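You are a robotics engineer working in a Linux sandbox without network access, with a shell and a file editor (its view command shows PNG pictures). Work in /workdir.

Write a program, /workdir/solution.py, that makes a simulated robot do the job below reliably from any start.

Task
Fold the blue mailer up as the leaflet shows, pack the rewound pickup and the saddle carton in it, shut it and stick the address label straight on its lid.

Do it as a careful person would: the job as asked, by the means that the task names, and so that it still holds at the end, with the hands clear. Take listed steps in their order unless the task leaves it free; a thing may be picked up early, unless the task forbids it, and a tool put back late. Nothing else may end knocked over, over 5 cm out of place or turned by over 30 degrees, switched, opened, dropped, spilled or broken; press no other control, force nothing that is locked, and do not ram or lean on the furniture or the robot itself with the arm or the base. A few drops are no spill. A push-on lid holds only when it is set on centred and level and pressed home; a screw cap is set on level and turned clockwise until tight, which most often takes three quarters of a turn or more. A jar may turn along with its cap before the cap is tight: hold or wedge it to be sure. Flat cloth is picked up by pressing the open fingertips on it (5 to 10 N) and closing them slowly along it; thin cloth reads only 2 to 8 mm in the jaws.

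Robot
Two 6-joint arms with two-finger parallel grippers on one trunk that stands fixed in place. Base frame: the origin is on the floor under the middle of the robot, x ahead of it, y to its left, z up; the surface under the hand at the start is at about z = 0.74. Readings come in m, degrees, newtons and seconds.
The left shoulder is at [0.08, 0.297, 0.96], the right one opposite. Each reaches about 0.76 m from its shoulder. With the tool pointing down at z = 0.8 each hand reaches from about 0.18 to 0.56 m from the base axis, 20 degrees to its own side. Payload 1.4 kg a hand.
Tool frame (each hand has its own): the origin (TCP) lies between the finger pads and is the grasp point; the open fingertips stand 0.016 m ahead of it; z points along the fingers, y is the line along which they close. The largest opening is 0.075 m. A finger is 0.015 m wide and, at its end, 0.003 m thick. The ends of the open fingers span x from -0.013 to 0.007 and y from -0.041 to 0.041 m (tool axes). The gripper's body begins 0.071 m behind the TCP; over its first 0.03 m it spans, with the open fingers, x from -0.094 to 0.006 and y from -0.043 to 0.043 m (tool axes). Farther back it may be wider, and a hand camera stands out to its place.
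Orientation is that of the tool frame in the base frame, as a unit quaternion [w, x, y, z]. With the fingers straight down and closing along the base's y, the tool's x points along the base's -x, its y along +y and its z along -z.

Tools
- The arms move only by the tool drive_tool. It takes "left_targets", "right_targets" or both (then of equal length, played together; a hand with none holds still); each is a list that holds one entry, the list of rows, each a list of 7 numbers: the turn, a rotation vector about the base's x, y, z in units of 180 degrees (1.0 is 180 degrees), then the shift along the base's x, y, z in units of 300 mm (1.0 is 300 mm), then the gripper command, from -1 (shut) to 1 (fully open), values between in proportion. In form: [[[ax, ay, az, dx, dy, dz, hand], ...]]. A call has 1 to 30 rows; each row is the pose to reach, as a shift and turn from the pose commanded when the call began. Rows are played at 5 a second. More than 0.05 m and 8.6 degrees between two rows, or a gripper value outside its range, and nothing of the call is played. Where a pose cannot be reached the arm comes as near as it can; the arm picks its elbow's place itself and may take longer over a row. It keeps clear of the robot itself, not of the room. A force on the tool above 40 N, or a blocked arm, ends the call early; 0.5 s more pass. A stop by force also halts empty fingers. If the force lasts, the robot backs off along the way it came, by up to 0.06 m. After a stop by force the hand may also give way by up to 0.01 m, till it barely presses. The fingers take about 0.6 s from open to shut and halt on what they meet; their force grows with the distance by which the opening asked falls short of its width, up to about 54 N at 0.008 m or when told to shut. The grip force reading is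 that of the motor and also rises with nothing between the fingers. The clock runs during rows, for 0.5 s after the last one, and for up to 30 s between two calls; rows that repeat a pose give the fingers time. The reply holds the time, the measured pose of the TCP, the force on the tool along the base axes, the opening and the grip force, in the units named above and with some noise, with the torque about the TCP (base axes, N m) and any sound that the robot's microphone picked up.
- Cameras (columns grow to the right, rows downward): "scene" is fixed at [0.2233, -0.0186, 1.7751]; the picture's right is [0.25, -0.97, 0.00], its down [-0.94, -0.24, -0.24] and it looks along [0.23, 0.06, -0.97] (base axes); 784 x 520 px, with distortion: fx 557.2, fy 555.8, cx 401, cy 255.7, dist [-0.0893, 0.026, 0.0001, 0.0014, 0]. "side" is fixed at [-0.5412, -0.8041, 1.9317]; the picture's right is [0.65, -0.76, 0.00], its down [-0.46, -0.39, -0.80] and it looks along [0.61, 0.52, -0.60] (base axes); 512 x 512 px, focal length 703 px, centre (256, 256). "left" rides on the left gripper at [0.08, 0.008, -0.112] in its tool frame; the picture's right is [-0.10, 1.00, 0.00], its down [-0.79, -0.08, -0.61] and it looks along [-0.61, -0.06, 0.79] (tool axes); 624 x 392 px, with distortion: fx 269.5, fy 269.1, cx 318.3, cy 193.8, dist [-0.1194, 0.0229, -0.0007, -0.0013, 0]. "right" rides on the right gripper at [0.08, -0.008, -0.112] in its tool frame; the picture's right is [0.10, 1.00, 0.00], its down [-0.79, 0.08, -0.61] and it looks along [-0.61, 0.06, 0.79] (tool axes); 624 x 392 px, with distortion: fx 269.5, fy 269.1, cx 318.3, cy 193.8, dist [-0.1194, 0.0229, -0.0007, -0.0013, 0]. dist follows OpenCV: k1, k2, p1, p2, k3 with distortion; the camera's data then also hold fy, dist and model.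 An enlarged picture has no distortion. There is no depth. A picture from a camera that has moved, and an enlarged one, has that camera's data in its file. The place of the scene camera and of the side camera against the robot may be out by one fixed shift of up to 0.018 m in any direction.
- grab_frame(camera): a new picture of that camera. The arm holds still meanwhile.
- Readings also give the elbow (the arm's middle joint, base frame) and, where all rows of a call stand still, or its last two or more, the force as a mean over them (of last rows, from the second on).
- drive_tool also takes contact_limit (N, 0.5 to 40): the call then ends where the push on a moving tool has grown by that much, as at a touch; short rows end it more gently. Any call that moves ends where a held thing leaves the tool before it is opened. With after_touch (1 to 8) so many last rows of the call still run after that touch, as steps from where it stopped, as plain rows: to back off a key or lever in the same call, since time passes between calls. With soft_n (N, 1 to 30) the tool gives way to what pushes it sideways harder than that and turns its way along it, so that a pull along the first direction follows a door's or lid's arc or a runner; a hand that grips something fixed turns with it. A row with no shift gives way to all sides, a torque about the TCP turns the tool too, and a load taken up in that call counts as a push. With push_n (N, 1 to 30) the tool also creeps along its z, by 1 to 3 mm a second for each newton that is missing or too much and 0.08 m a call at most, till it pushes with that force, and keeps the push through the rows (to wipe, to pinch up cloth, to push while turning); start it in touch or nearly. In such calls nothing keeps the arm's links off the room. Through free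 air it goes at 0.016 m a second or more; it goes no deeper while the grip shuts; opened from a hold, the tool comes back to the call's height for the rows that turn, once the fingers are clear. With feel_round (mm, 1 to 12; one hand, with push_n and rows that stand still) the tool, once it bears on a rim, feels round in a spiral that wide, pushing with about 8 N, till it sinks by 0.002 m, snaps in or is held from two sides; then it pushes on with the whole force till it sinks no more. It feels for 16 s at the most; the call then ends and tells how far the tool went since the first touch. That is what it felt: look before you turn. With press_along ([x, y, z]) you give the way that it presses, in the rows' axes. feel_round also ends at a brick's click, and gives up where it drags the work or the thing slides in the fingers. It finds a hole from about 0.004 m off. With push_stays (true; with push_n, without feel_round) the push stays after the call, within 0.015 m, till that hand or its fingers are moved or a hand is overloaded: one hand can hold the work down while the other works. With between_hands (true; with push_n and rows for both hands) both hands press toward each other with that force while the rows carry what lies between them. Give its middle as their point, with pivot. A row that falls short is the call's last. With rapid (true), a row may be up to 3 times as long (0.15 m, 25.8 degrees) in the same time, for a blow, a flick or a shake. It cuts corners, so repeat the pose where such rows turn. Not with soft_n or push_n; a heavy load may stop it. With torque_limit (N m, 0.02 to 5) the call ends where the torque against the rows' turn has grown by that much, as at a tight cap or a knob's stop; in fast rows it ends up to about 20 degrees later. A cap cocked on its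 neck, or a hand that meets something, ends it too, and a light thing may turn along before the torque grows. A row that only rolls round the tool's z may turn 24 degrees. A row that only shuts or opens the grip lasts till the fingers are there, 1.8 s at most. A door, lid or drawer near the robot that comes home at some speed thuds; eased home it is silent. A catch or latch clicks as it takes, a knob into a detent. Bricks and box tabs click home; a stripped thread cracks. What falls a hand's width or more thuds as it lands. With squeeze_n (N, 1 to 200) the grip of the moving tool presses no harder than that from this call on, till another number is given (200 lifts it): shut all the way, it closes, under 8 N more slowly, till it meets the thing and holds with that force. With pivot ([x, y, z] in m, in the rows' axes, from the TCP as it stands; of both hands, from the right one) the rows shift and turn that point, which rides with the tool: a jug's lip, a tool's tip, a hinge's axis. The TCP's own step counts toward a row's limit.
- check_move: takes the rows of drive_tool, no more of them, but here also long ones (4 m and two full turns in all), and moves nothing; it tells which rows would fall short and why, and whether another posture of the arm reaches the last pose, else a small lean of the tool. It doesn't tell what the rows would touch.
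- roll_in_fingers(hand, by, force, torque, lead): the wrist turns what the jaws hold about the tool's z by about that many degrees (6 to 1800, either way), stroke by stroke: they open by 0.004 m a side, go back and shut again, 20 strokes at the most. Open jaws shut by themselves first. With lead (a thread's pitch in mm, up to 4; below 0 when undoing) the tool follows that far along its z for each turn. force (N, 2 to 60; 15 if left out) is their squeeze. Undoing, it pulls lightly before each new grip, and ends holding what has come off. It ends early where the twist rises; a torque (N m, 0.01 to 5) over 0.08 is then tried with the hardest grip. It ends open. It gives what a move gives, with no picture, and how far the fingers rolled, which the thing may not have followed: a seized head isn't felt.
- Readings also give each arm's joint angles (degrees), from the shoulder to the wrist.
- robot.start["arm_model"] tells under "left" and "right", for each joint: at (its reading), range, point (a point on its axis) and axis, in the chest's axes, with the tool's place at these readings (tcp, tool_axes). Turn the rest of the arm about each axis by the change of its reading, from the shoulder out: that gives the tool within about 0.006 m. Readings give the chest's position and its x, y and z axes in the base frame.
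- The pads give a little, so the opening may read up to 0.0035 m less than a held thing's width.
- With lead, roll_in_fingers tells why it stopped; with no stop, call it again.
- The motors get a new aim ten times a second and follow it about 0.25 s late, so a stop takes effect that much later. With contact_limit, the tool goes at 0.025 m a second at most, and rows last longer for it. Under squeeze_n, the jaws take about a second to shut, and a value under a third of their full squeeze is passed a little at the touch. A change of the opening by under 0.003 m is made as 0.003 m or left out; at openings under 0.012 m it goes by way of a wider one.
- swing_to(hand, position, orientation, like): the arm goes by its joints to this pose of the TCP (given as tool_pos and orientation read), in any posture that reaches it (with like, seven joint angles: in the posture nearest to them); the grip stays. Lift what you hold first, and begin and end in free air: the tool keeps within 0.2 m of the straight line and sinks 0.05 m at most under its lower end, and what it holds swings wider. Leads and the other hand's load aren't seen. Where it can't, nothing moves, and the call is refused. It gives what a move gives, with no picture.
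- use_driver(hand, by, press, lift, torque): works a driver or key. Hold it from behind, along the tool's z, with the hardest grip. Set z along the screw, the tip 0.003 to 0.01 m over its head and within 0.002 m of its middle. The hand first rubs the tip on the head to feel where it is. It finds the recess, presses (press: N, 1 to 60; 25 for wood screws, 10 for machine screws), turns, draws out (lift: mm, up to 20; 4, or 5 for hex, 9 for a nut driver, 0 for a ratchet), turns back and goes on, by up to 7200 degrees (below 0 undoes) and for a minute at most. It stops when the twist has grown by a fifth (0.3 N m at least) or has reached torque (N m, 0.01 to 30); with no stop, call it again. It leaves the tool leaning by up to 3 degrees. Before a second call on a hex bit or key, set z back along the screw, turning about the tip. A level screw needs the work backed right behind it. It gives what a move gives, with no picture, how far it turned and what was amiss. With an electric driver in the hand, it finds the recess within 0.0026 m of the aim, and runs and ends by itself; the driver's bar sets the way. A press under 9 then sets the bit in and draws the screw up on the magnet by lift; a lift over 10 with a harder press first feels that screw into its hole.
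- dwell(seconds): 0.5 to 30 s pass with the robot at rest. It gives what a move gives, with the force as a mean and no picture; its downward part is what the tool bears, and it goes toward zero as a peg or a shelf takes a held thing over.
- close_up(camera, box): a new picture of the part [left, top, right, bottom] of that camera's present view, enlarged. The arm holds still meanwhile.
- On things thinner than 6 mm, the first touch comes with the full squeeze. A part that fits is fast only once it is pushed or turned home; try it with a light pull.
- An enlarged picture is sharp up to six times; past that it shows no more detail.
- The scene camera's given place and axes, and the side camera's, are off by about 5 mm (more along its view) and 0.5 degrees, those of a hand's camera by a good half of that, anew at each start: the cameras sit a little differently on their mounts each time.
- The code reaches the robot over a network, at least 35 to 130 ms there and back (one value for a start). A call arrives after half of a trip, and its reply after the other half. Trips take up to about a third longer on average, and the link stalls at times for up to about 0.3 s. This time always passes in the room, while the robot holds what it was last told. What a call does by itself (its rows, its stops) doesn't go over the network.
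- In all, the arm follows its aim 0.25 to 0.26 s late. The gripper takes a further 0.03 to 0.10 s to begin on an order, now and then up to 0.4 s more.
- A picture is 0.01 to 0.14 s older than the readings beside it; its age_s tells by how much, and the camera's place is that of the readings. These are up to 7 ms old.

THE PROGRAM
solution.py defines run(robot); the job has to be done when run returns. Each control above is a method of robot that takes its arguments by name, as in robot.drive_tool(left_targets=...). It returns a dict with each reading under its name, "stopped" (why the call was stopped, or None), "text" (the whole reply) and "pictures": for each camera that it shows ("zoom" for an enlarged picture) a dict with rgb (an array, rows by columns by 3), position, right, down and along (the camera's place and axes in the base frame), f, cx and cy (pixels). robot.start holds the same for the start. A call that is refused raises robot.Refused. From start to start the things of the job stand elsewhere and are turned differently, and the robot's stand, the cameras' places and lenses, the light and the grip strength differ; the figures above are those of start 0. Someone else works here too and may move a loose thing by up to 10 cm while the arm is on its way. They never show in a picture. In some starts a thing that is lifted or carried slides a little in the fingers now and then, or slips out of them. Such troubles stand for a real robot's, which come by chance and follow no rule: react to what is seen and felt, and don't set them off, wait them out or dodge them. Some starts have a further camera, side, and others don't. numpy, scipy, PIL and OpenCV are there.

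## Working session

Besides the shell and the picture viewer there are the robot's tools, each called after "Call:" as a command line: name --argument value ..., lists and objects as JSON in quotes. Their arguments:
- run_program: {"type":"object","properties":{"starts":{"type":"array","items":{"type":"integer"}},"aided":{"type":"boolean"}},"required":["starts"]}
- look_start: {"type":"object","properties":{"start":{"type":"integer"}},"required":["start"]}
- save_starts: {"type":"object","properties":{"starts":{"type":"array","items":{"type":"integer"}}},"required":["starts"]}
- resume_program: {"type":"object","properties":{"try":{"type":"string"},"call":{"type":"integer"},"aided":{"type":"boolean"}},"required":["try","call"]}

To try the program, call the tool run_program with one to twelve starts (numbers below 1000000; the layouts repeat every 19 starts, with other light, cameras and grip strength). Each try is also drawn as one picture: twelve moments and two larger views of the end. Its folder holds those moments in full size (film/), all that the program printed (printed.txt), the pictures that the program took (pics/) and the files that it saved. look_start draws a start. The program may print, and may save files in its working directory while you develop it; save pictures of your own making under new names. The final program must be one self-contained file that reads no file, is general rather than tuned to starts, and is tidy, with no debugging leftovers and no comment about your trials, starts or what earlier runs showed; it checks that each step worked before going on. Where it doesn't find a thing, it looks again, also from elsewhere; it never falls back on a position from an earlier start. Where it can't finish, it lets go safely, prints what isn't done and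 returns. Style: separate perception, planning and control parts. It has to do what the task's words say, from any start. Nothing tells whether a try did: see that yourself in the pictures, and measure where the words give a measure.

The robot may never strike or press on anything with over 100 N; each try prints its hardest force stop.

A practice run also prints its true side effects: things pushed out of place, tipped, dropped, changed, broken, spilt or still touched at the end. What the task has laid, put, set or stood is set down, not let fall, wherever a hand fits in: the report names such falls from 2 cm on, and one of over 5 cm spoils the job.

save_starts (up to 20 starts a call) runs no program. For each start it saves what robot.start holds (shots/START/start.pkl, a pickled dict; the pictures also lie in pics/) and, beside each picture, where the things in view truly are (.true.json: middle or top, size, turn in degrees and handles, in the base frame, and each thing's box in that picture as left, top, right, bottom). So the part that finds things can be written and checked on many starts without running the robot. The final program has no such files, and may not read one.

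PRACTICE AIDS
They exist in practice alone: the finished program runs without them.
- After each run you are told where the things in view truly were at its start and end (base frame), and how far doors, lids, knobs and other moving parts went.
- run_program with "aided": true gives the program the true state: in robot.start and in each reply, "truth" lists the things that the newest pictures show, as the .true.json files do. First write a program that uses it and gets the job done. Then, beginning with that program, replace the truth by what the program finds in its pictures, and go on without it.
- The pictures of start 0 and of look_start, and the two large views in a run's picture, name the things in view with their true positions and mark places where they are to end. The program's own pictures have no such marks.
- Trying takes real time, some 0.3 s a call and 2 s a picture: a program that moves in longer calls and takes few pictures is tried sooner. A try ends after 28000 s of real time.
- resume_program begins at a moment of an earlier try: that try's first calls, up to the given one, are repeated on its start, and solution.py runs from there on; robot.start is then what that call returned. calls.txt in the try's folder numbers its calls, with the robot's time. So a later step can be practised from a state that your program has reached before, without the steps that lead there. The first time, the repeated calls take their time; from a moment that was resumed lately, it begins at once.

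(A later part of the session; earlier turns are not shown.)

```bash
cd /workdir && cat src/60_control.py src/70_job.py dev/job.py
```

```text
# ======================================================================================
# Control
# ======================================================================================

class Rig:
    """Drives the arms along true fingertip poses and takes calibrated pictures."""

    def __init__(self, robot):
        self.robot = robot
        self.reply = start = robot.start
        self.arms = {hand: Arm(hand, start["arm_model"][hand], start["chest position"]) for hand in HANDS}
        self.calibration = Calibration(self.arms)
        self.lenses = {name: View(picture) for name, picture in start["pictures"].items()}
        self.mounts = {hand: inverse(self.read_tip(hand)) @ self.lenses[hand].given for hand in HANDS}
        self.command = {hand: self.read_tip(hand) for hand in HANDS}
        self.grip = dict.fromkeys(HANDS, FULL_OPENING)
        self.sounds = []

    def read_tip(self, hand):
        w, x, y, z = self.reply[f"{hand}_orientation"]
        axes = Rotation.from_quat([x, y, z, w]).as_matrix()
        return pose(1000 * np.array(self.reply[f"{hand}_tool_pos"]), axes) @ TIP_IN_TOOL

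    def motor(self, hand):
        return np.radians(np.array(self.reply[f"{hand}_joint angles"])[REAL_JOINTS])

    def tip(self, hand):
        """Where the fingertips truly are."""
        arm = self.arms[hand]
        return arm.forward(arm.true_joints(arm.solve(self.read_tip(hand))[0]))

    def opening(self, hand):
        return 1000 * self.reply[f"{hand}_opening"]

    def force(self, hand):
        return np.array(self.reply[f"{hand}_wrist_force"])

    def balls(self, hand):
        return self.arms[hand].balls(self.arms[hand].solve(self.tip(hand))[0][None], self.opening(hand))

    def commanded(self, hand, stop):
        """The pose to command so that the fingertips truly come to a stop's pose and press with its force."""
        arm = self.arms[hand]
        q, slack = arm.solve(stop.pose)
        if slack < -12:
            raise Trouble(f"a pose is out of the {hand} arm's reach")
        return arm.forward(arm.motor_joints(q) + (arm.lead(q, stop.force) if stop.force.any() else 0))

    def follow(self, hand, stops, hold=1, **options):
        return self.follow_together({hand: stops}, hold, **options)

    def follow_together(self, strokes, hold=1, **options):
        """Move hands in step through their stops; gives False if the robot cut the move short."""
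        poses, grips, durations = {}, {}, []
        for hand, stops in strokes.items():
            path = poses[hand] = np.array([self.command[hand]] + [self.commanded(hand, stop) for stop in stops])
            grips[hand] = np.array([self.grip[hand]] + [stop.opening for stop in stops])
            steps = np.array([stop.speed for stop in stops]) / 5
            durations += [np.linalg.norm(np.diff(path[:, :3, 3], axis=0), axis=1) / np.minimum(steps, 42),
                          np.linalg.norm(turn_between(path[:-1], path[1:]), axis=1) / np.minimum(steps * 0.6, 7.5),
                          np.abs(np.diff(grips[hand])) / (2 * steps)]
        clock = np.r_[0, np.cumsum(1e-6 + np.max(durations, 0))]
        times = np.linspace(0, clock[-1], int(np.ceil(clock[-1])) + 1)[1:]
        places = np.interp(np.r_[times, [clock[-1]] * hold], clock, np.arange(len(clock)))
        for first in range(0, len(places), 30):
            part, targets = places[first:first + 30], {}
            legs = np.minimum(part.astype(int), len(clock) - 2)
            for hand in strokes:
                path = np.array([blend(*poses[hand][leg:leg + 2], place - leg) for leg, place in zip(legs, part)])
                grip = np.interp(part, np.arange(len(clock)), grips[hand])
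                start, tools = self.command[hand] @ inverse(TIP_IN_TOOL), path @ inverse(TIP_IN_TOOL)
                rows = np.c_[turn_between(start, tools) / 180, (tools - start)[:, :3, 3] / 300, 2 * grip / FULL_OPENING - 1]
                targets[f"{hand}_targets"] = [rows.tolist()]
                self.command[hand], self.grip[hand] = path[-1], grip[-1]
            self.reply = self.robot.drive_tool(**targets, **options)
            if self.reply["stopped"] or "out of reach" in self.reply["text"]:
                self.command |= {hand: self.read_tip(hand) for hand in strokes}
                return False
        return True

    def wait(self, seconds):
        self.reply = self.robot.dwell(seconds=seconds)

    def look(self, camera, around=None, radius=None):
        """A picture, enlarged to a ball round a point if one is given."""
        if around is None:
            self.reply = self.reply | self.robot.grab_frame(camera=camera)
            return self.placed(View(self.reply["pictures"][camera]), camera)
        lens = self.lenses[camera]
        frame = self.camera_frame(camera)
        half = radius * lens.focal[0] / np.linalg.norm(around - frame[:3, 3]) * lens.size / lens.size[1]
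        half = np.clip(half, lens.size / 12, lens.size / 2 - 1)
        middle = np.clip(lens.project(around, frame), half, lens.size - half)
        self.reply = self.reply | self.robot.close_up(camera=camera, box=[int(v) for v in (*middle - half, *middle + half)])
        return self.placed(View(self.reply["pictures"]["zoom"]), camera)

    def camera_frame(self, camera):
        mount = small_motion(self.calibration.mounts.get(camera, np.zeros(6)))
        return (self.tip(camera) @ self.mounts[camera] if camera in HANDS else self.lenses[camera].given) @ mount

    def placed(self, view, camera):
        if camera in HANDS:
            arm = self.arms[camera]
            view.hand, view.mount = camera, self.mounts[camera]
            view.motor = arm.solve(self.read_tip(camera))[0]
            view.sag = arm.sag(view.motor)
        view.frame = self.camera_frame(camera)
        return view


# ======================================================================================
# The job
# ======================================================================================

OTHER = {"left": "right", "right": "left"}
CALIBRATION_POSES = [(0, 0, 0, 0, 170), (25, 30, 80, -30, 110), (-20, -30, 70, 30, 120), (30, -25, -20, 0, 100),
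                     (-15, 30, -70, 20, 120), (20, 0, -100, -20, 130), (-25, 0, 20, 40, 90), (35, 10, 110, 0, 90)]
PIN_FORCE = 22.0


class Worker:
    """What all steps share: the state of the things, moves through free air, holding and shifting the mailer."""

    def __init__(self, robot):
        self.rig = Rig(robot)
        self.room = Room()
        self.mailer = Mailer(pose(WORK_AREA))
        self.things = {}
        self.pins = {}

    def note(self, name, frame):
        self.things[name], self.room.blocks[name] = frame, obstacle(name, frame)

    def go(self, hand, goal, opening):
        rig = self.rig
        start = rig.tip(hand), rig.opening(hand)
        return rig.follow(hand, plan_route(rig.arms[hand], self.room, self.mailer, start, (goal, opening), rig.balls(OTHER[hand])))

    def park(self, hand, opening=0.0):
        self.unpin(hand)
        goal = natural_pose(self.rig.arms[hand], (300, -SIDE[hand] * 430, 1000))
        if np.linalg.norm((goal - self.rig.tip(hand))[:3, 3]) > 30:
            self.go(hand, goal, opening)

    def swept(self, hand, stops):
        arm = self.rig.arms[hand]
        return arm.balls(arm.solve(np.array([stop.pose for stop in stops]))[0], np.array([stop.opening for stop in stops]))

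    def make_room(self, hand, stops):
        """Take the other hand away if it is near these stops."""
        if gaps(self.swept(hand, stops[::2]), self.rig.balls(OTHER[hand])).min() < 35:
            self.park(OTHER[hand])

    def pin(self, hand, spots, stops, force=PIN_FORCE):
        """Hold the card down at one of the spots, clear of the other hand's stops."""
        rig, swept = self.rig, self.swept(OTHER[hand], stops[::2] + stops[-1:])
        if hand in self.pins and gaps(rig.balls(hand), swept)[0] > CLEAR_OF_ROBOT and all(
                self.room.slack(rig.balls(hand), stop.mailer, self.pins[hand].touch)[0] > -3 for stop in stops[::2]):
            return
        pin = pin_stops(self.mailer, spots, force)
        if not np.isfinite(plan_pin(rig.arms[hand], self.room, pin, [stop.mailer for stop in stops[2::2]], swept)):
            raise Trouble("no place to hold the mailer down")
        self.unpin(hand)
        self.make_room(hand, [pin])
        self.go(hand, pose(15 * Z) @ pin.pose, 0)
        rig.follow(hand, [Stop(pin.pose, self.mailer, 0, -Z, speed=30), pin])
        self.pins[hand] = pin

    def unpin(self, hand):
        if hand in self.pins:
            at = self.pins.pop(hand).pose
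            self.rig.follow(hand, [Stop(at, self.mailer, speed=40), Stop(pose(15 * Z) @ at, self.mailer)])

    def choose(self, ways):
        """The best of some ways and its strokes."""
        cost, way, strokes = best_way(self.rig.arms, self.room, self.mailer, ways)
        if way is None:
            raise Trouble("no way to reach the card")
        return way, strokes

    def way_for(self, *steps):
        """The way to do the first of some steps. The mailer is slid to a better place on the way, or beforehand."""
        arms = self.rig.arms
        for attempt in range(4):
            ways = steps[0](self.mailer)
            cost, way, _ = best_way(arms, self.room, self.mailer, ways)
            if cost < 4 + attempt:
                return way
            better, goal = place_for(arms, self.room, self.mailer, steps)
            if goal is None or np.allclose(goal, self.mailer.frame):
                break
            sliding = best_way(arms, self.room, self.mailer, [carried(way, goal) for way in ways])
            if sliding[0] < 5:
                return sliding[1]
            self.slide(goal)
        if way is None:
            raise Trouble("no place for the mailer where the card can be reached")
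        return way

    def slide(self, goal):
        """Take the mailer by the card and slide it to another place, or as near to it as one grip allows."""
        for share in (1, 0.75, 0.5, 0.3):
            ways = [carried(way, blend(self.mailer.frame, goal, share)) for way in holding_ways(self.mailer)]
            way = best_way(self.rig.arms, self.room, self.mailer, ways)[1]
            if way:
                return self.grip_and_turn(way, 0)
        raise Trouble("no way to slide the mailer")


# ---------------- dev job
class Job(Worker):
    def __init__(s,robot): Worker.__init__(s,Spy(robot))
    def survey(s):
        v=s.rig.look('scene'); s.room=Room((),*table_edges(v)); ey=s.room.left_edge
        s.note('leaflet',find_figure(v,'leaflet',(660,0),220,np.arange(-110,-69,3))); s.note('feeder',find_figure(v,'feeder',(450,-330),220,np.arange(-150,-29,6)))
        for n in ITEMS: s.note(n,find_figure(v,n,(400,ey-230),240,np.arange(0,180,8)))
    def observe(s,cam='scene',name=None,move=True):
        v=s.rig.look('scene',s.mailer.point(0,20,40),230) if cam=='scene' else s.rig.look(cam)
        if name: save(v,name)
        keep(s,v)
        spy=s.rig.robot; F=s.fix@spy.frame(); d=inverse(s.mailer.frame)@F
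        if move and (np.linalg.norm(d[:2,3])>1.6 or abs(yaw_of(d))>1.1): s.mailer=s.mailer.moved(F); print('  moved',d[:2,3],round(yaw_of(d),1))
        s.mailer=s.mailer.folded({k:a for k,a in spy.angles().items() if k in spy.fresh})
        print(f'[{spy.n}] seen',' '.join(f'{SHORT[k]}={a:.0f}' for k,a in s.mailer.angles.items() if abs(a)>1.5))
    def drag(s,goal):
        print('drag to',goal[:2,3],round(yaw_of(goal)),'from',s.mailer.frame[:2,3],round(yaw_of(s.mailer.frame))); Worker.drag(s,goal)
    def choose(s,ways,slide=True):
        t=time.time(); way,st=Worker.choose(s,ways,slide)
        print(f'way {way.hand} {way.maker.__name__}{str([d for d in way.details if not isinstance(d,(dict,np.ndarray))]).replace(" ","")} {time.time()-t:.0f}s',s.attitude(sum(st,[]))); return way,st
    def pin(s,hand,*a,**k):
        old=s.pins.get(hand); Worker.pin(s,hand,*a,**k)
        if old is not s.pins[hand]: s.show('pin '+s.attitude([s.pins[hand]])+' ',hand,s.pins[hand])
    def show(s,tag,hand,stop=None):
        rig=s.rig; spy=rig.robot; I=inverse(s.mailer.frame); T=I@rig.tip(hand); m=I@s.fix@spy.frame(); want=(stop.mailer if stop else s.mailer).angles
        e=I[:3,:3]@(rig.tip(hand)-stop.pose)[:3,3] if stop else np.zeros(0); r=lambda v:str(np.round(v).astype(int).tolist()).replace(' ','')
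        print(f'[{spy.n}] {tag} {hand[0]}{r(T[:3,3])} e{r(e)} F{r(I[:3,:3]@rig.force(hand))} o{rig.opening(hand):.1f} M{r(m[:2,3])}y{yaw_of(m):.0f}t{spy.truth["blue mailer"]["tilt"]}',
              ' '.join(f'{SHORT[k]}={a:.0f}/{want[k]:.0f}' for k,a in spy.angles().items() if k in spy.fresh and max(abs(a-s.mailer.angles[k]),abs(a-want[k]))>2.5))
    def attitude(s,stops):
        I=inverse(s.mailer.frame); f=lambda v: f'{np.degrees(np.arctan2(v[1],v[0])):.0f}'
        o=[f'{np.degrees(np.arccos(-T[2,2])):.0f}@{f(-T[:3,2])}c{f(T[:3,0])}' for T in (I@x.pose for x in stops)]
        o=[x for i,x in enumerate(o) if i==0 or x!=o[i-1]]
        return ' '.join(o if len(o)<7 else [o[int(i)] for i in np.linspace(0,len(o)-1,6)])
    def zoom(s,h,name,r=35): save(s.rig.look(h,s.rig.tip(h)[:3,3],r),name)
    def play(s,hand,stops,tag='',every=99):
        for i in range(0,len(stops),every):
            part=stops[i:i+every]; s.rig.follow(hand,part); s.show(f'{tag}{i+len(part)-1}',hand,part[-1])
    def approach(s,way,st):
        s.unpin(way.hand); s.make_room(way.hand,sum(st,[])); s.go(way.hand,st[0][0].pose,st[0][0].opening); s.observe(way.hand)
    def pry(s,h,panel,edge,shares,slope,spots,later):
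        way,st=s.choose(pry_ways(h,panel,edge,shares,slope),False); s.unpin(h); s.pin(OTHER[h],spots,st[0]+later)
        s.go(h,st[0][0].pose,st[0][0].opening); s.observe(h); s.rig.follow(h,st[0][1:3]); s.play(h,st[0][3:-1],'pry'); s.play(h,st[0][-1:]); s.observe(h)
    def raise_wall(s,wall):
        way,st=s.choose(raise_ways(wall)); h=way.hand; k=SIDE[h]; w=1 if wall=='back' else -1; ear=f'{h} {wall} ear'
        s.pry(h,ear,(k*127.5,w*76),{ear:1},42,[(-k*x,w*y,abs(x-10)/30+abs(y-10)/30) for x in (10,35,50) for y in (-15,10)],st[0])
        way,(take,there,back)=s.choose([x for x in raise_ways(wall) if x.hand==h],False)
        s.go(h,take[0].pose,take[0].opening); s.observe(h); s.play(h,take[1:],'take',5); s.mailer=take[-1].mailer; s.unpin(OTHER[h]); s.make_room(h,there+back); s.park(OTHER[h])
        s.play(h,there,'turn',4); s.observe('scene',wall+'_up',False); s.play(h,back,'out',4); s.observe('scene')
    def overfold(s,wall):
        way,st=s.choose(overfold_ways(s.mailer,wall)); h=way.hand; s.approach(way,st); take,there,back=st
        s.play(h,take[1:3],'take'); s.zoom(h,wall+'_take',50); s.play(h,take[3:],'grip')
        s.play(h,there,'turn',3); s.observe('scene',wall+'_over',False); s.rig.wait(15); s.play(h,back,'out',4); s.observe('scene',wall+'_done')
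def keep(j,v):
    spy=j.rig.robot; os.makedirs('views',exist_ok=True)
    d={k:getattr(v,k) for k in ('frame','given','focal','centre','dist','hand')}; d['jpg']=cv2.imencode('.png',v.rgb)[1]
    d|=dict(truth=j.fix@spy.frame(),angles=j.mailer.angles|{k:a for k,a in spy.angles().items() if k in spy.fresh},fresh=set(spy.fresh),guess=(j.mailer.frame,j.mailer.angles),balls=[j.rig.balls(h)[0] for h in HANDS],things=dict(j.things))
    pickle.dump(d,open(f'views/{spy.n:03d}.pkl','wb'))
def resume(robot,path):
    j,spy=restore(robot,'/workdir/runs/'+path); j.rig.robot=spy; j.rig.reply=robot.start
    if not hasattr(j,'things'): j.things={}; j.pins={}; j.scene0=None; j.survey()
    return j
def why(arm,room,stops,others=None):
    for i,st in enumerate(stops):
        ok=np.flatnonzero(np.isfinite(st.cost)); q,js=arm.solve(st.poses[ok]); g=js>4; o=f'stop {i}: n {len(ok)} joints ok {g.sum()} (best {js.max(initial=-99):.0f})'
        if g.any():
            b=arm.balls(q[g],st.opening); sl=room.slack(b,st.mailer,st.touch,st.ignore,others); k=sl.argmax(); o+=f' room ok {(sl>-3).sum()} (best {sl.max():.1f})'
            if sl.max()<0:
                c=b[k]; parts={n:st.mailer.distances(c,[n])-BALL_RADII-(CLEAR_IN_TOUCH if n in st.touch else CLEAR) for n in PANELS if n not in st.ignore}
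                parts|={n:B.distances(c)-BALL_RADII-CLEAR for n,B in (room.blocks|{'platform':PLATFORM}).items() if n not in st.ignore}
                parts['table']=c[:,2]-BALL_RADII-TABLE-(CLEAR_IN_TOUCH if 'table' in st.touch else CLEAR)
                o+=' '+' '.join(f'{n}:{v.min():.0f}(back {BALL_BACK[v.argmin()]:.0f})' for n,v in parts.items() if v.min()<0)
            if (sl>-3).any(): continue
        print(o)
    for n in range(1,len(stops)+1):
        if not np.isfinite(plan_stroke(arm,room,stops[:n],others)): print('dies at',n-1); break
    I=inverse(stops[0].mailer.frame); f=lambda v: f'{np.degrees(np.arctan2(v[1],v[0])):.0f}'
    for k in (max(n-2,0),n-1):
        st=stops[k]; c=rate(arm,room,st,np.arange(len(st.cost)),others); o=np.argsort(c)[:8]
        print(k,np.isfinite(c).sum(),[f'{np.degrees(np.arccos(-T[2,2])):.0f}@{f(-T[:3,2])}c{f(T[:3,0])}:{x:.1f}' for T,x in zip(I@st.poses[o],c[o])])
def reason(arm,room,st,others=None):
    ok=np.flatnonzero(np.isfinite(st.cost)); q,js=arm.solve(st.poses[ok]); g=js>4
    if not g.any():
        k=js.argmax(); d=np.degrees(np.minimum(q[k]-arm.limits[:,0],arm.limits[:,1]-q[k])); return f'j{d.argmin()}:{js[k]:.0f}'
    b=arm.balls(q[g],st.opening); sl=room.slack(b,st.mailer,st.touch,st.ignore,others); c=b[sl.argmax()]
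    if sl.max()>-3: return 'turn'
    parts={SHORT.get(n,n):st.mailer.distances(c,[n])-BALL_RADII-(CLEAR_IN_TOUCH if n in st.touch else CLEAR) for n in PANELS if n not in st.ignore}
    parts|={n:B.distances(c)-BALL_RADII-(14 if n=='platform' else CLEAR) for n,B in (room.blocks|{'platform':PLATFORM}).items() if n not in st.ignore}
    parts['table']=c[:,2]-BALL_RADII-TABLE-(CLEAR_IN_TOUCH if 'table' in st.touch else CLEAR)
    n=min(parts,key=lambda n:parts[n].min()); return f'{n}:{parts[n].min():.0f}b{BALL_BACK[parts[n].argmin()]:.0f}'
def diagnose(j,ways,n=8,others=None):
    got=[]
    for w in ways:
        k,h,c=[d for d in w.details if not isinstance(d,(dict,np.ndarray))],w.hand,w.cost
        stops=sum(w.strokes(j.mailer),[]); arm=j.rig.arms[h]
        bad=[i for i,st in enumerate(stops) if not np.isfinite(rate(arm,j.room,st,np.flatnonzero(np.isfinite(st.cost)),others)).any()]
        got.append((len(bad)+c/10,h,k,bad,stops))
    for _,h,k,bad,stops in sorted(got,key=lambda g:g[0])[:n]:
        print(h[0],k,len(stops),' '.join(f'{i}={reason(j.rig.arms[h],j.room,stops[i],others)}' for i in bad[:7]) or f'{plan_stroke(j.rig.arms[h],j.room,stops,others):.1f}')
```

```bash
cd /workdir && cat src/40_perception.py
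```

```text
# ======================================================================================
# Perception: pictures, the flat blank, calibration
# ======================================================================================

WORK_AREA = np.array([400, -50, TABLE])


class View:
    """A picture with the camera that took it."""

    def __init__(self, picture):
        self.rgb = np.asarray(picture["rgb"])
        left, _, right = np.linalg.svd(np.c_[picture["right"], picture["down"], picture["along"]])
        self.given = pose(1000 * np.asarray(picture["position"]), left @ right)
        self.frame = self.given
        self.focal = np.array([picture["f"], picture.get("fy", picture["f"])], float)
        self.centre = np.array([picture["cx"], picture["cy"]], float) - 0.5
        self.dist = np.array(picture.get("dist", np.zeros(5)), float)
        self.size = np.array(self.rgb.shape[1::-1])
        self.hand = self.motor = None
        self.smooth = cv2.GaussianBlur(self.rgb.astype(np.float32), (0, 0), 0.8) + 6
        self.blue = (self.smooth[..., 2] - self.smooth[..., 0]) / (self.smooth[..., 2] + self.smooth[..., 0])

    def colours(self):
        """Which pixels show each of the colours that matter, judged against the table's own colour."""
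        rows, columns = np.nonzero(self.blue[::8, ::8] < -0.15)
        nearest = np.argsort(np.linalg.norm(self.on_level(8 * np.c_[columns, rows], TABLE) - WORK_AREA, axis=1))[:400]
        table = np.median(self.smooth[8 * rows[nearest], 8 * columns[nearest]], 0) if len(rows) > 9 else (140, 105, 68)
        red, green, blue = np.moveaxis(np.log(self.smooth / table), -1, 0)
        green, blue = green - red, blue - red
        colours = {"table": (np.abs(green) < 0.07) & (np.abs(blue) < 0.2) & (red > -0.65),
                   "blue": green > 0.5,
                   "white": (red > 0.05) & (blue > 0.4) & (green < 0.5),
                   "dark": (green < 0.5) & ((red < -0.75) | ((red < -0.3) & (blue > 0.35))),
                   "yellow": (green > 0.03) & (blue < -0.33)}
        colours |= {"print": colours["dark"] | colours["yellow"], "paper": (blue > 0.4) & ~colours["dark"]}
        return {name: mask.astype(np.float32) for name, mask in colours.items()}

    def project(self, points, frame=None):
        """Pixels of points in the room; those far outside the lens's field come out off the picture."""
        frame = self.frame if frame is None else frame
        local = (np.asarray(points, float) - frame[:3, 3]) @ frame[:3, :3]
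        depth = np.maximum(local[..., 2], 1.0)
        x, y = local[..., 0] / depth, local[..., 1] / depth
        r2 = np.minimum(x * x + y * y, 3.2)
        k1, k2, p1, p2, k3 = self.dist
        radial = 1 + k1 * r2 + k2 * r2 ** 2 + k3 * r2 ** 3
        near = r2 < 3.2
        bent = np.stack([x * radial + near * (2 * p1 * x * y + p2 * (r2 + 2 * x * x)),
                         y * radial + near * (p1 * (r2 + 2 * y * y) + 2 * p2 * x * y)], -1)
        return bent * self.focal + self.centre

    def rays(self, pixels):
        if not len(pixels):
            return np.zeros((0, 3))
        matrix = np.array([[self.focal[0], 0, self.centre[0]], [0, self.focal[1], self.centre[1]], [0, 0, 1]])
        stop = (cv2.TERM_CRITERIA_COUNT, 20, 0)
        flat = cv2.undistortPointsIter(np.asarray(pixels, float).reshape(-1, 1, 2), matrix, self.dist, None, None, stop)
        return unit(np.c_[flat[:, 0], np.ones(len(flat))] @ self.frame[:3, :3].T)

    def on_level(self, pixels, height):
        rays = self.rays(pixels)
        return self.frame[:3, 3] + rays * ((height - self.frame[2, 3]) / rays[:, 2:])

    def shows(self, points, margin=0):
        pixels = self.project(points)
        return ((pixels >= margin) & (pixels < self.size - margin)).all(-1)

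    def top_view(self, image, plane, reach, step):
        """The image laid onto a plane: rows along its Y, columns along its X, from -reach to reach."""
        line = np.arange(-reach, reach + 0.1 * step, step)
        grid = np.stack([*np.meshgrid(line, line), np.zeros((len(line),) * 2)], -1)
        return sample(image, self.project(apply(plane, grid)))


def sample(image, pixels):
    pixels = np.clip(pixels, -9, 9999).astype(np.float32)
    return cv2.remap(image, pixels[..., 0], pixels[..., 1], cv2.INTER_LINEAR,
                     borderMode=cv2.BORDER_CONSTANT, borderValue=(np.nan,) * 4)


def outline_marks(step):
    """Points along the panels' edges: (panel, point in the flat blank, outward direction, is it a cut edge)."""
    marks = []
    flat = Mailer(np.eye(4))
    for name, panel in PANELS.items():
        for a, b in zip(panel.outline, np.roll(panel.outline, -1, 0)):
            length = np.linalg.norm(b - a)
            if length < 6:
                continue
            along = (b - a) / length
            outward = np.array([along[1], -along[0], 0])
            count = max(1, int((length - 4) / step))
            for s in 2 + (np.arange(count) + 0.5) * (length - 4) / count:
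                point = np.array([*(a + along * s), CARD / 2])
                marks.append((name, point, outward, flat.distances(point[None] + 4 * outward)[0] > 2))
    return marks


BLANK_EDGE = np.array([(point, outward) for _, point, outward, cut in outline_marks(5) if cut])


def box_corners(size, middle=(0, 0, 0)):
    return np.array(list(itertools.product((-0.5, 0.5), repeat=3))) * size + middle


FIGURES = {
    "blank": [("blue", np.c_[panel.outline, np.full(len(panel.outline), CARD)]) for panel in PANELS.values()],
    "pickup": [("dark", box_corners(SIZES["pickup"], (0, 0, 8)))],
    "carton": [("print", box_corners(SIZES["carton"], (0, 0, 8.5))), ("yellow", box_corners((60, 14, 0), (0, 0, 17)))],
    "feeder": [("dark", box_corners(SIZES["feeder"], (0, 0, 37.5))), ("white", box_corners(SIZES["label"], LABEL_ON_FEEDER))],
    "leaflet": [("paper", box_corners((430, 50, 0), (0, 25, 0)) @ turn(X, LEAFLET_SLOPE).T)],
}


def search_figure(view, name, near, reach, yaws, step=3.0):
    """The pose on the table at which a thing's colours best match a picture, and the share that matches."""
    figure, eye, near = FIGURES[name], view.frame[:3, 3], np.asarray(near)[:2]

    def shadow(points, yaw):
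        rays = apply(flat_pose(*near, yaw, TABLE), points) - eye
        return (eye + rays * (TABLE - eye[2]) / rays[:, 2:])[:, :2] - near

    shadows = [[shadow(points, yaw) for _, points in figure] for yaw in yaws]
    half = int(max(np.abs(part).max() for parts in shadows for part in parts) / step + 14 / step) + 1
    reach = step * int(reach / step)
    names = sorted({colour for colour, _ in figure})
    seen = {colour: np.nan_to_num(view.top_view(view.colours[colour], pose((*near, TABLE)), reach + half * step, step))
            for colour in names + ["table"]}
    evidence = [seen[colour] - seen["table"] for colour in names] + [seen["table"] - np.max([seen[c] for c in names], 0)]
    best = (-np.inf, None)
    for yaw, parts in zip(yaws, shadows):
        paint = np.zeros((2 * half + 1,) * 2, np.uint8)
        for (colour, _), part in zip(figure, parts):
            corners = np.round((part / step + half) * 16).astype(np.int32)
            cv2.fillConvexPoly(paint, cv2.convexHull(corners), names.index(colour) + 1, shift=4)
        paint[(cv2.dilate(paint, np.ones((2 * int(9 / step) + 1,) * 2)) > 0) & (paint == 0)] = len(evidence)
        scores = sum(cv2.matchTemplate(image, (paint == i + 1).astype(np.float32), cv2.TM_CCORR) for i, image in enumerate(evidence))
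        _, score, _, (column, row) = cv2.minMaxLoc(scores / np.count_nonzero(paint))
        if score > best[0]:
            best = (score, flat_pose(near[0] + column * step - reach, near[1] + row * step - reach, yaw, TABLE))
    return best[1], best[0]


def find_figure(view, name, near, reach, yaws):
    """Search for a thing, then settle its pose finely; None if nothing in the picture is like it."""
    frame, score = search_figure(view, name, near, reach, yaws)
    for reach, yaws, step in ((21, np.arange(-8, 9, 2), 1.5), (4, np.arange(-2, 2.1, 0.5), 0.7)):
        frame, score = search_figure(view, name, frame[:2, 3], reach, yaw_of(frame) + yaws, step)
    return frame if score > 0.4 else None


def table_edges(view):
    """How near to the robot (x) and how far to the left (y) the table is seen to reach."""
    line = np.arange(-600, 601, 2.5)
    top = np.nan_to_num(view.top_view(view.colours["table"] + view.colours["blue"], pose(WORK_AREA), 600, 2.5))
    along_y, along_x = top[:, np.abs(line) < 140].mean(1), top[np.abs(line) < 260].mean(0)
    return WORK_AREA[0] + line[np.argmax(along_x > 0.6)], WORK_AREA[1] + line[::-1][np.argmax(along_y[::-1] > 0.6)]


def edge_normals(view, points, outward, along, frame=None):
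    """Pixels of edge points and the directions across the edge in the picture."""
    pixels = view.project(points, frame)
    tangent = unit(view.project(points + along, frame) - pixels + 1e-9)
    normals = np.stack([tangent[:, 1], -tangent[:, 0]], -1)
    flip = ((view.project(points + outward, frame) - pixels) * normals).sum(-1) < 0
    return pixels, np.where(flip[:, None], -normals, normals)


def blank_edges(view, blank, frame, reach):
    """Where the flat blank's edges show in a picture: their points on the blank, pixels and normals."""
    local, outward = BLANK_EDGE[:, 0].copy(), BLANK_EDGE[:, 1] @ blank[:3, :3].T
    facing = ((frame[:3, 3] - apply(blank, local)) * outward).sum(-1) > 0
    local[:, 2] = np.where(facing, 0, CARD)
    pixels, normals = edge_normals(view, apply(blank, local), outward, np.cross(outward, Z), frame)
    steps = np.arange(-reach - 3, reach + 3.1, 0.5)
    blue = sample(view.blue, pixels[:, None] + normals[:, None] * steps[:, None])
    fall = np.where((blue[:, :-12] > 0.12) & (blue[:, 12:] < -0.12), blue[:, 4:-8] - blue[:, 8:-4], 0)
    window = np.clip(fall.argmax(1)[:, None] + np.arange(-3, 4), 0, fall.shape[1] - 1)
    weights = np.take_along_axis(fall, window, 1) ** 2 + 1e-9
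    found = pixels + normals * ((steps[6:-6][window] * weights).sum(1) / weights.sum(1))[:, None]
    seen = fall.max(1) > 0.1
    return local[seen], found[seen], normals[seen]


def edge_errors(view, edges, blank, frame):
    local, found, normals = edges
    return ((view.project(apply(blank, local), frame) - found) * normals).sum(-1)


def fit_camera(view, blank, frame):
    """Move a camera until the blank's outline matches its picture; gives the pose and the edges."""
    scale = np.array([20, 20, 20, 4, 4, 4.0])
    about_blank = pose(blank[:3, 3])
    x = np.zeros(6)

    def moved(x):
        return about_blank @ small_motion(x) @ inverse(about_blank) @ frame

    for reach in (24, 14, 8, 4, 3):
        edges = blank_edges(view, blank, moved(x), reach)
        x = least_squares(lambda x: np.r_[edge_errors(view, edges, blank, moved(x)), x / scale], x,
                          loss="soft_l1", f_scale=max(0.5, reach / 10), x_scale=scale).x
    good = np.abs(edge_errors(view, edges, blank, moved(x))) < 1.5
    return moved(x), tuple(part[good] for part in edges)


def read_blank(view, near, reach, yaws):
    """Find the flat blank in a picture: its pose as that camera has it, and its edges; or None."""
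    rough, score = search_figure(view, "blank", near, reach, yaws)
    if score < 0.15:
        return None
    frame, edges = fit_camera(view, rough, view.frame)
    if len(edges[0]) < 45:
        return None
    seen = view.frame @ inverse(frame) @ rough
    return flat_pose(seen[0, 3], seen[1, 3], yaw_of(seen), TABLE), edges


def open_fingertips(view):
    """The apexes of the open fingers in their hand's picture: (point in the hand's frame, pixel) of those seen."""
    found = []
    for side in (-1, 1):
        apex = np.array([5.6, side * 39.7, 0])
        top, inside = view.project([apex, (3, side * 43, -25)], view.mount)
        offsets = np.stack(np.meshgrid(np.arange(-20, 20, 0.25), np.arange(-20, 45, 0.25)), -1)
        patch = sample(view.smooth, top + offsets)
        column, row = np.clip(4 * (inside - top + 20), 6, (153, 253)).astype(int)
        finger = np.median(patch[row - 6:row + 6, column - 6:column + 6], (0, 1))
        behind = np.median(patch[:25], (0, 1)) - finger
        if np.linalg.norm(behind) < 40 or patch[:25].std((0, 1)).max() > 12:
            continue
        labels = cv2.connectedComponents(((patch - finger) @ behind < 0.5 * behind @ behind).astype(np.uint8))[1]
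        rows, columns = np.nonzero(labels == labels[row, column])
        if labels[row, column] and rows.min() > 25:
            found.append((apex, top + np.array([columns[rows < rows.min() + 6].mean(), rows.min()]) / 4 - 20))
    return found


class Calibration:
    """What the readings and the cameras' data are off by, found from pictures of the flat blank."""

    def __init__(self, arms):
        self.arms = arms
        self.mounts = {camera: np.zeros(6) for camera in (*HANDS, "scene")}
        self.sightings = []
        self.fingertips = {hand: [] for hand in HANDS}

    def camera_frame(self, view, zero_error=None, mount=None):
        if view.hand is None:
            mount = self.mounts["scene"] if mount is None else mount
            return view.given @ small_motion(mount)
        arm = self.arms[view.hand]
        zero_error = arm.zero_error if zero_error is None else zero_error
        mount = self.mounts[view.hand] if mount is None else mount
        return arm.forward(view.motor + zero_error + view.sag) @ view.mount @ small_motion(mount)

    def solve(self, blank):
        """Fit the joints' zero errors, the cameras' mounts and the blank's pose; gives that pose."""
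        spread = np.r_[[1.5] * 12, ([2.5] * 3 + [0.3] * 3) * 2, [11] * 3, [0.5] * 3, 30, 30, 5]

        def unpack(x):
            zero = {"left": np.radians(x[:6]), "right": np.radians(x[6:12]), None: None}
            mounts = {"left": x[12:18], "right": x[18:24], None: x[24:30]}
            return zero, mounts, blank @ flat_pose(*x[30:], 0)

        def errors(x):
            zero, mounts, frame = unpack(x)
            parts = [x / spread]
            for view, edges in self.sightings:
                camera = self.camera_frame(view, zero[view.hand], mounts[view.hand])
                parts.append(edge_errors(view, edges, frame, camera) * 3 / np.sqrt(len(edges[0])))
            for hand in HANDS:
                for view, point, pixel in self.fingertips[hand]:
                    camera = view.mount @ small_motion(mounts[hand])
                    parts.append(view.project(point, camera) - pixel)
            return np.concatenate(parts)

        zero, mounts, frame = unpack(least_squares(errors, np.zeros(33), x_scale=spread, loss="soft_l1", max_nfev=20).x)
        for hand in HANDS:
            self.arms[hand].zero_error, self.mounts[hand] = zero[hand], mounts[hand]
        self.mounts["scene"] = mounts[None]
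        return frame
```

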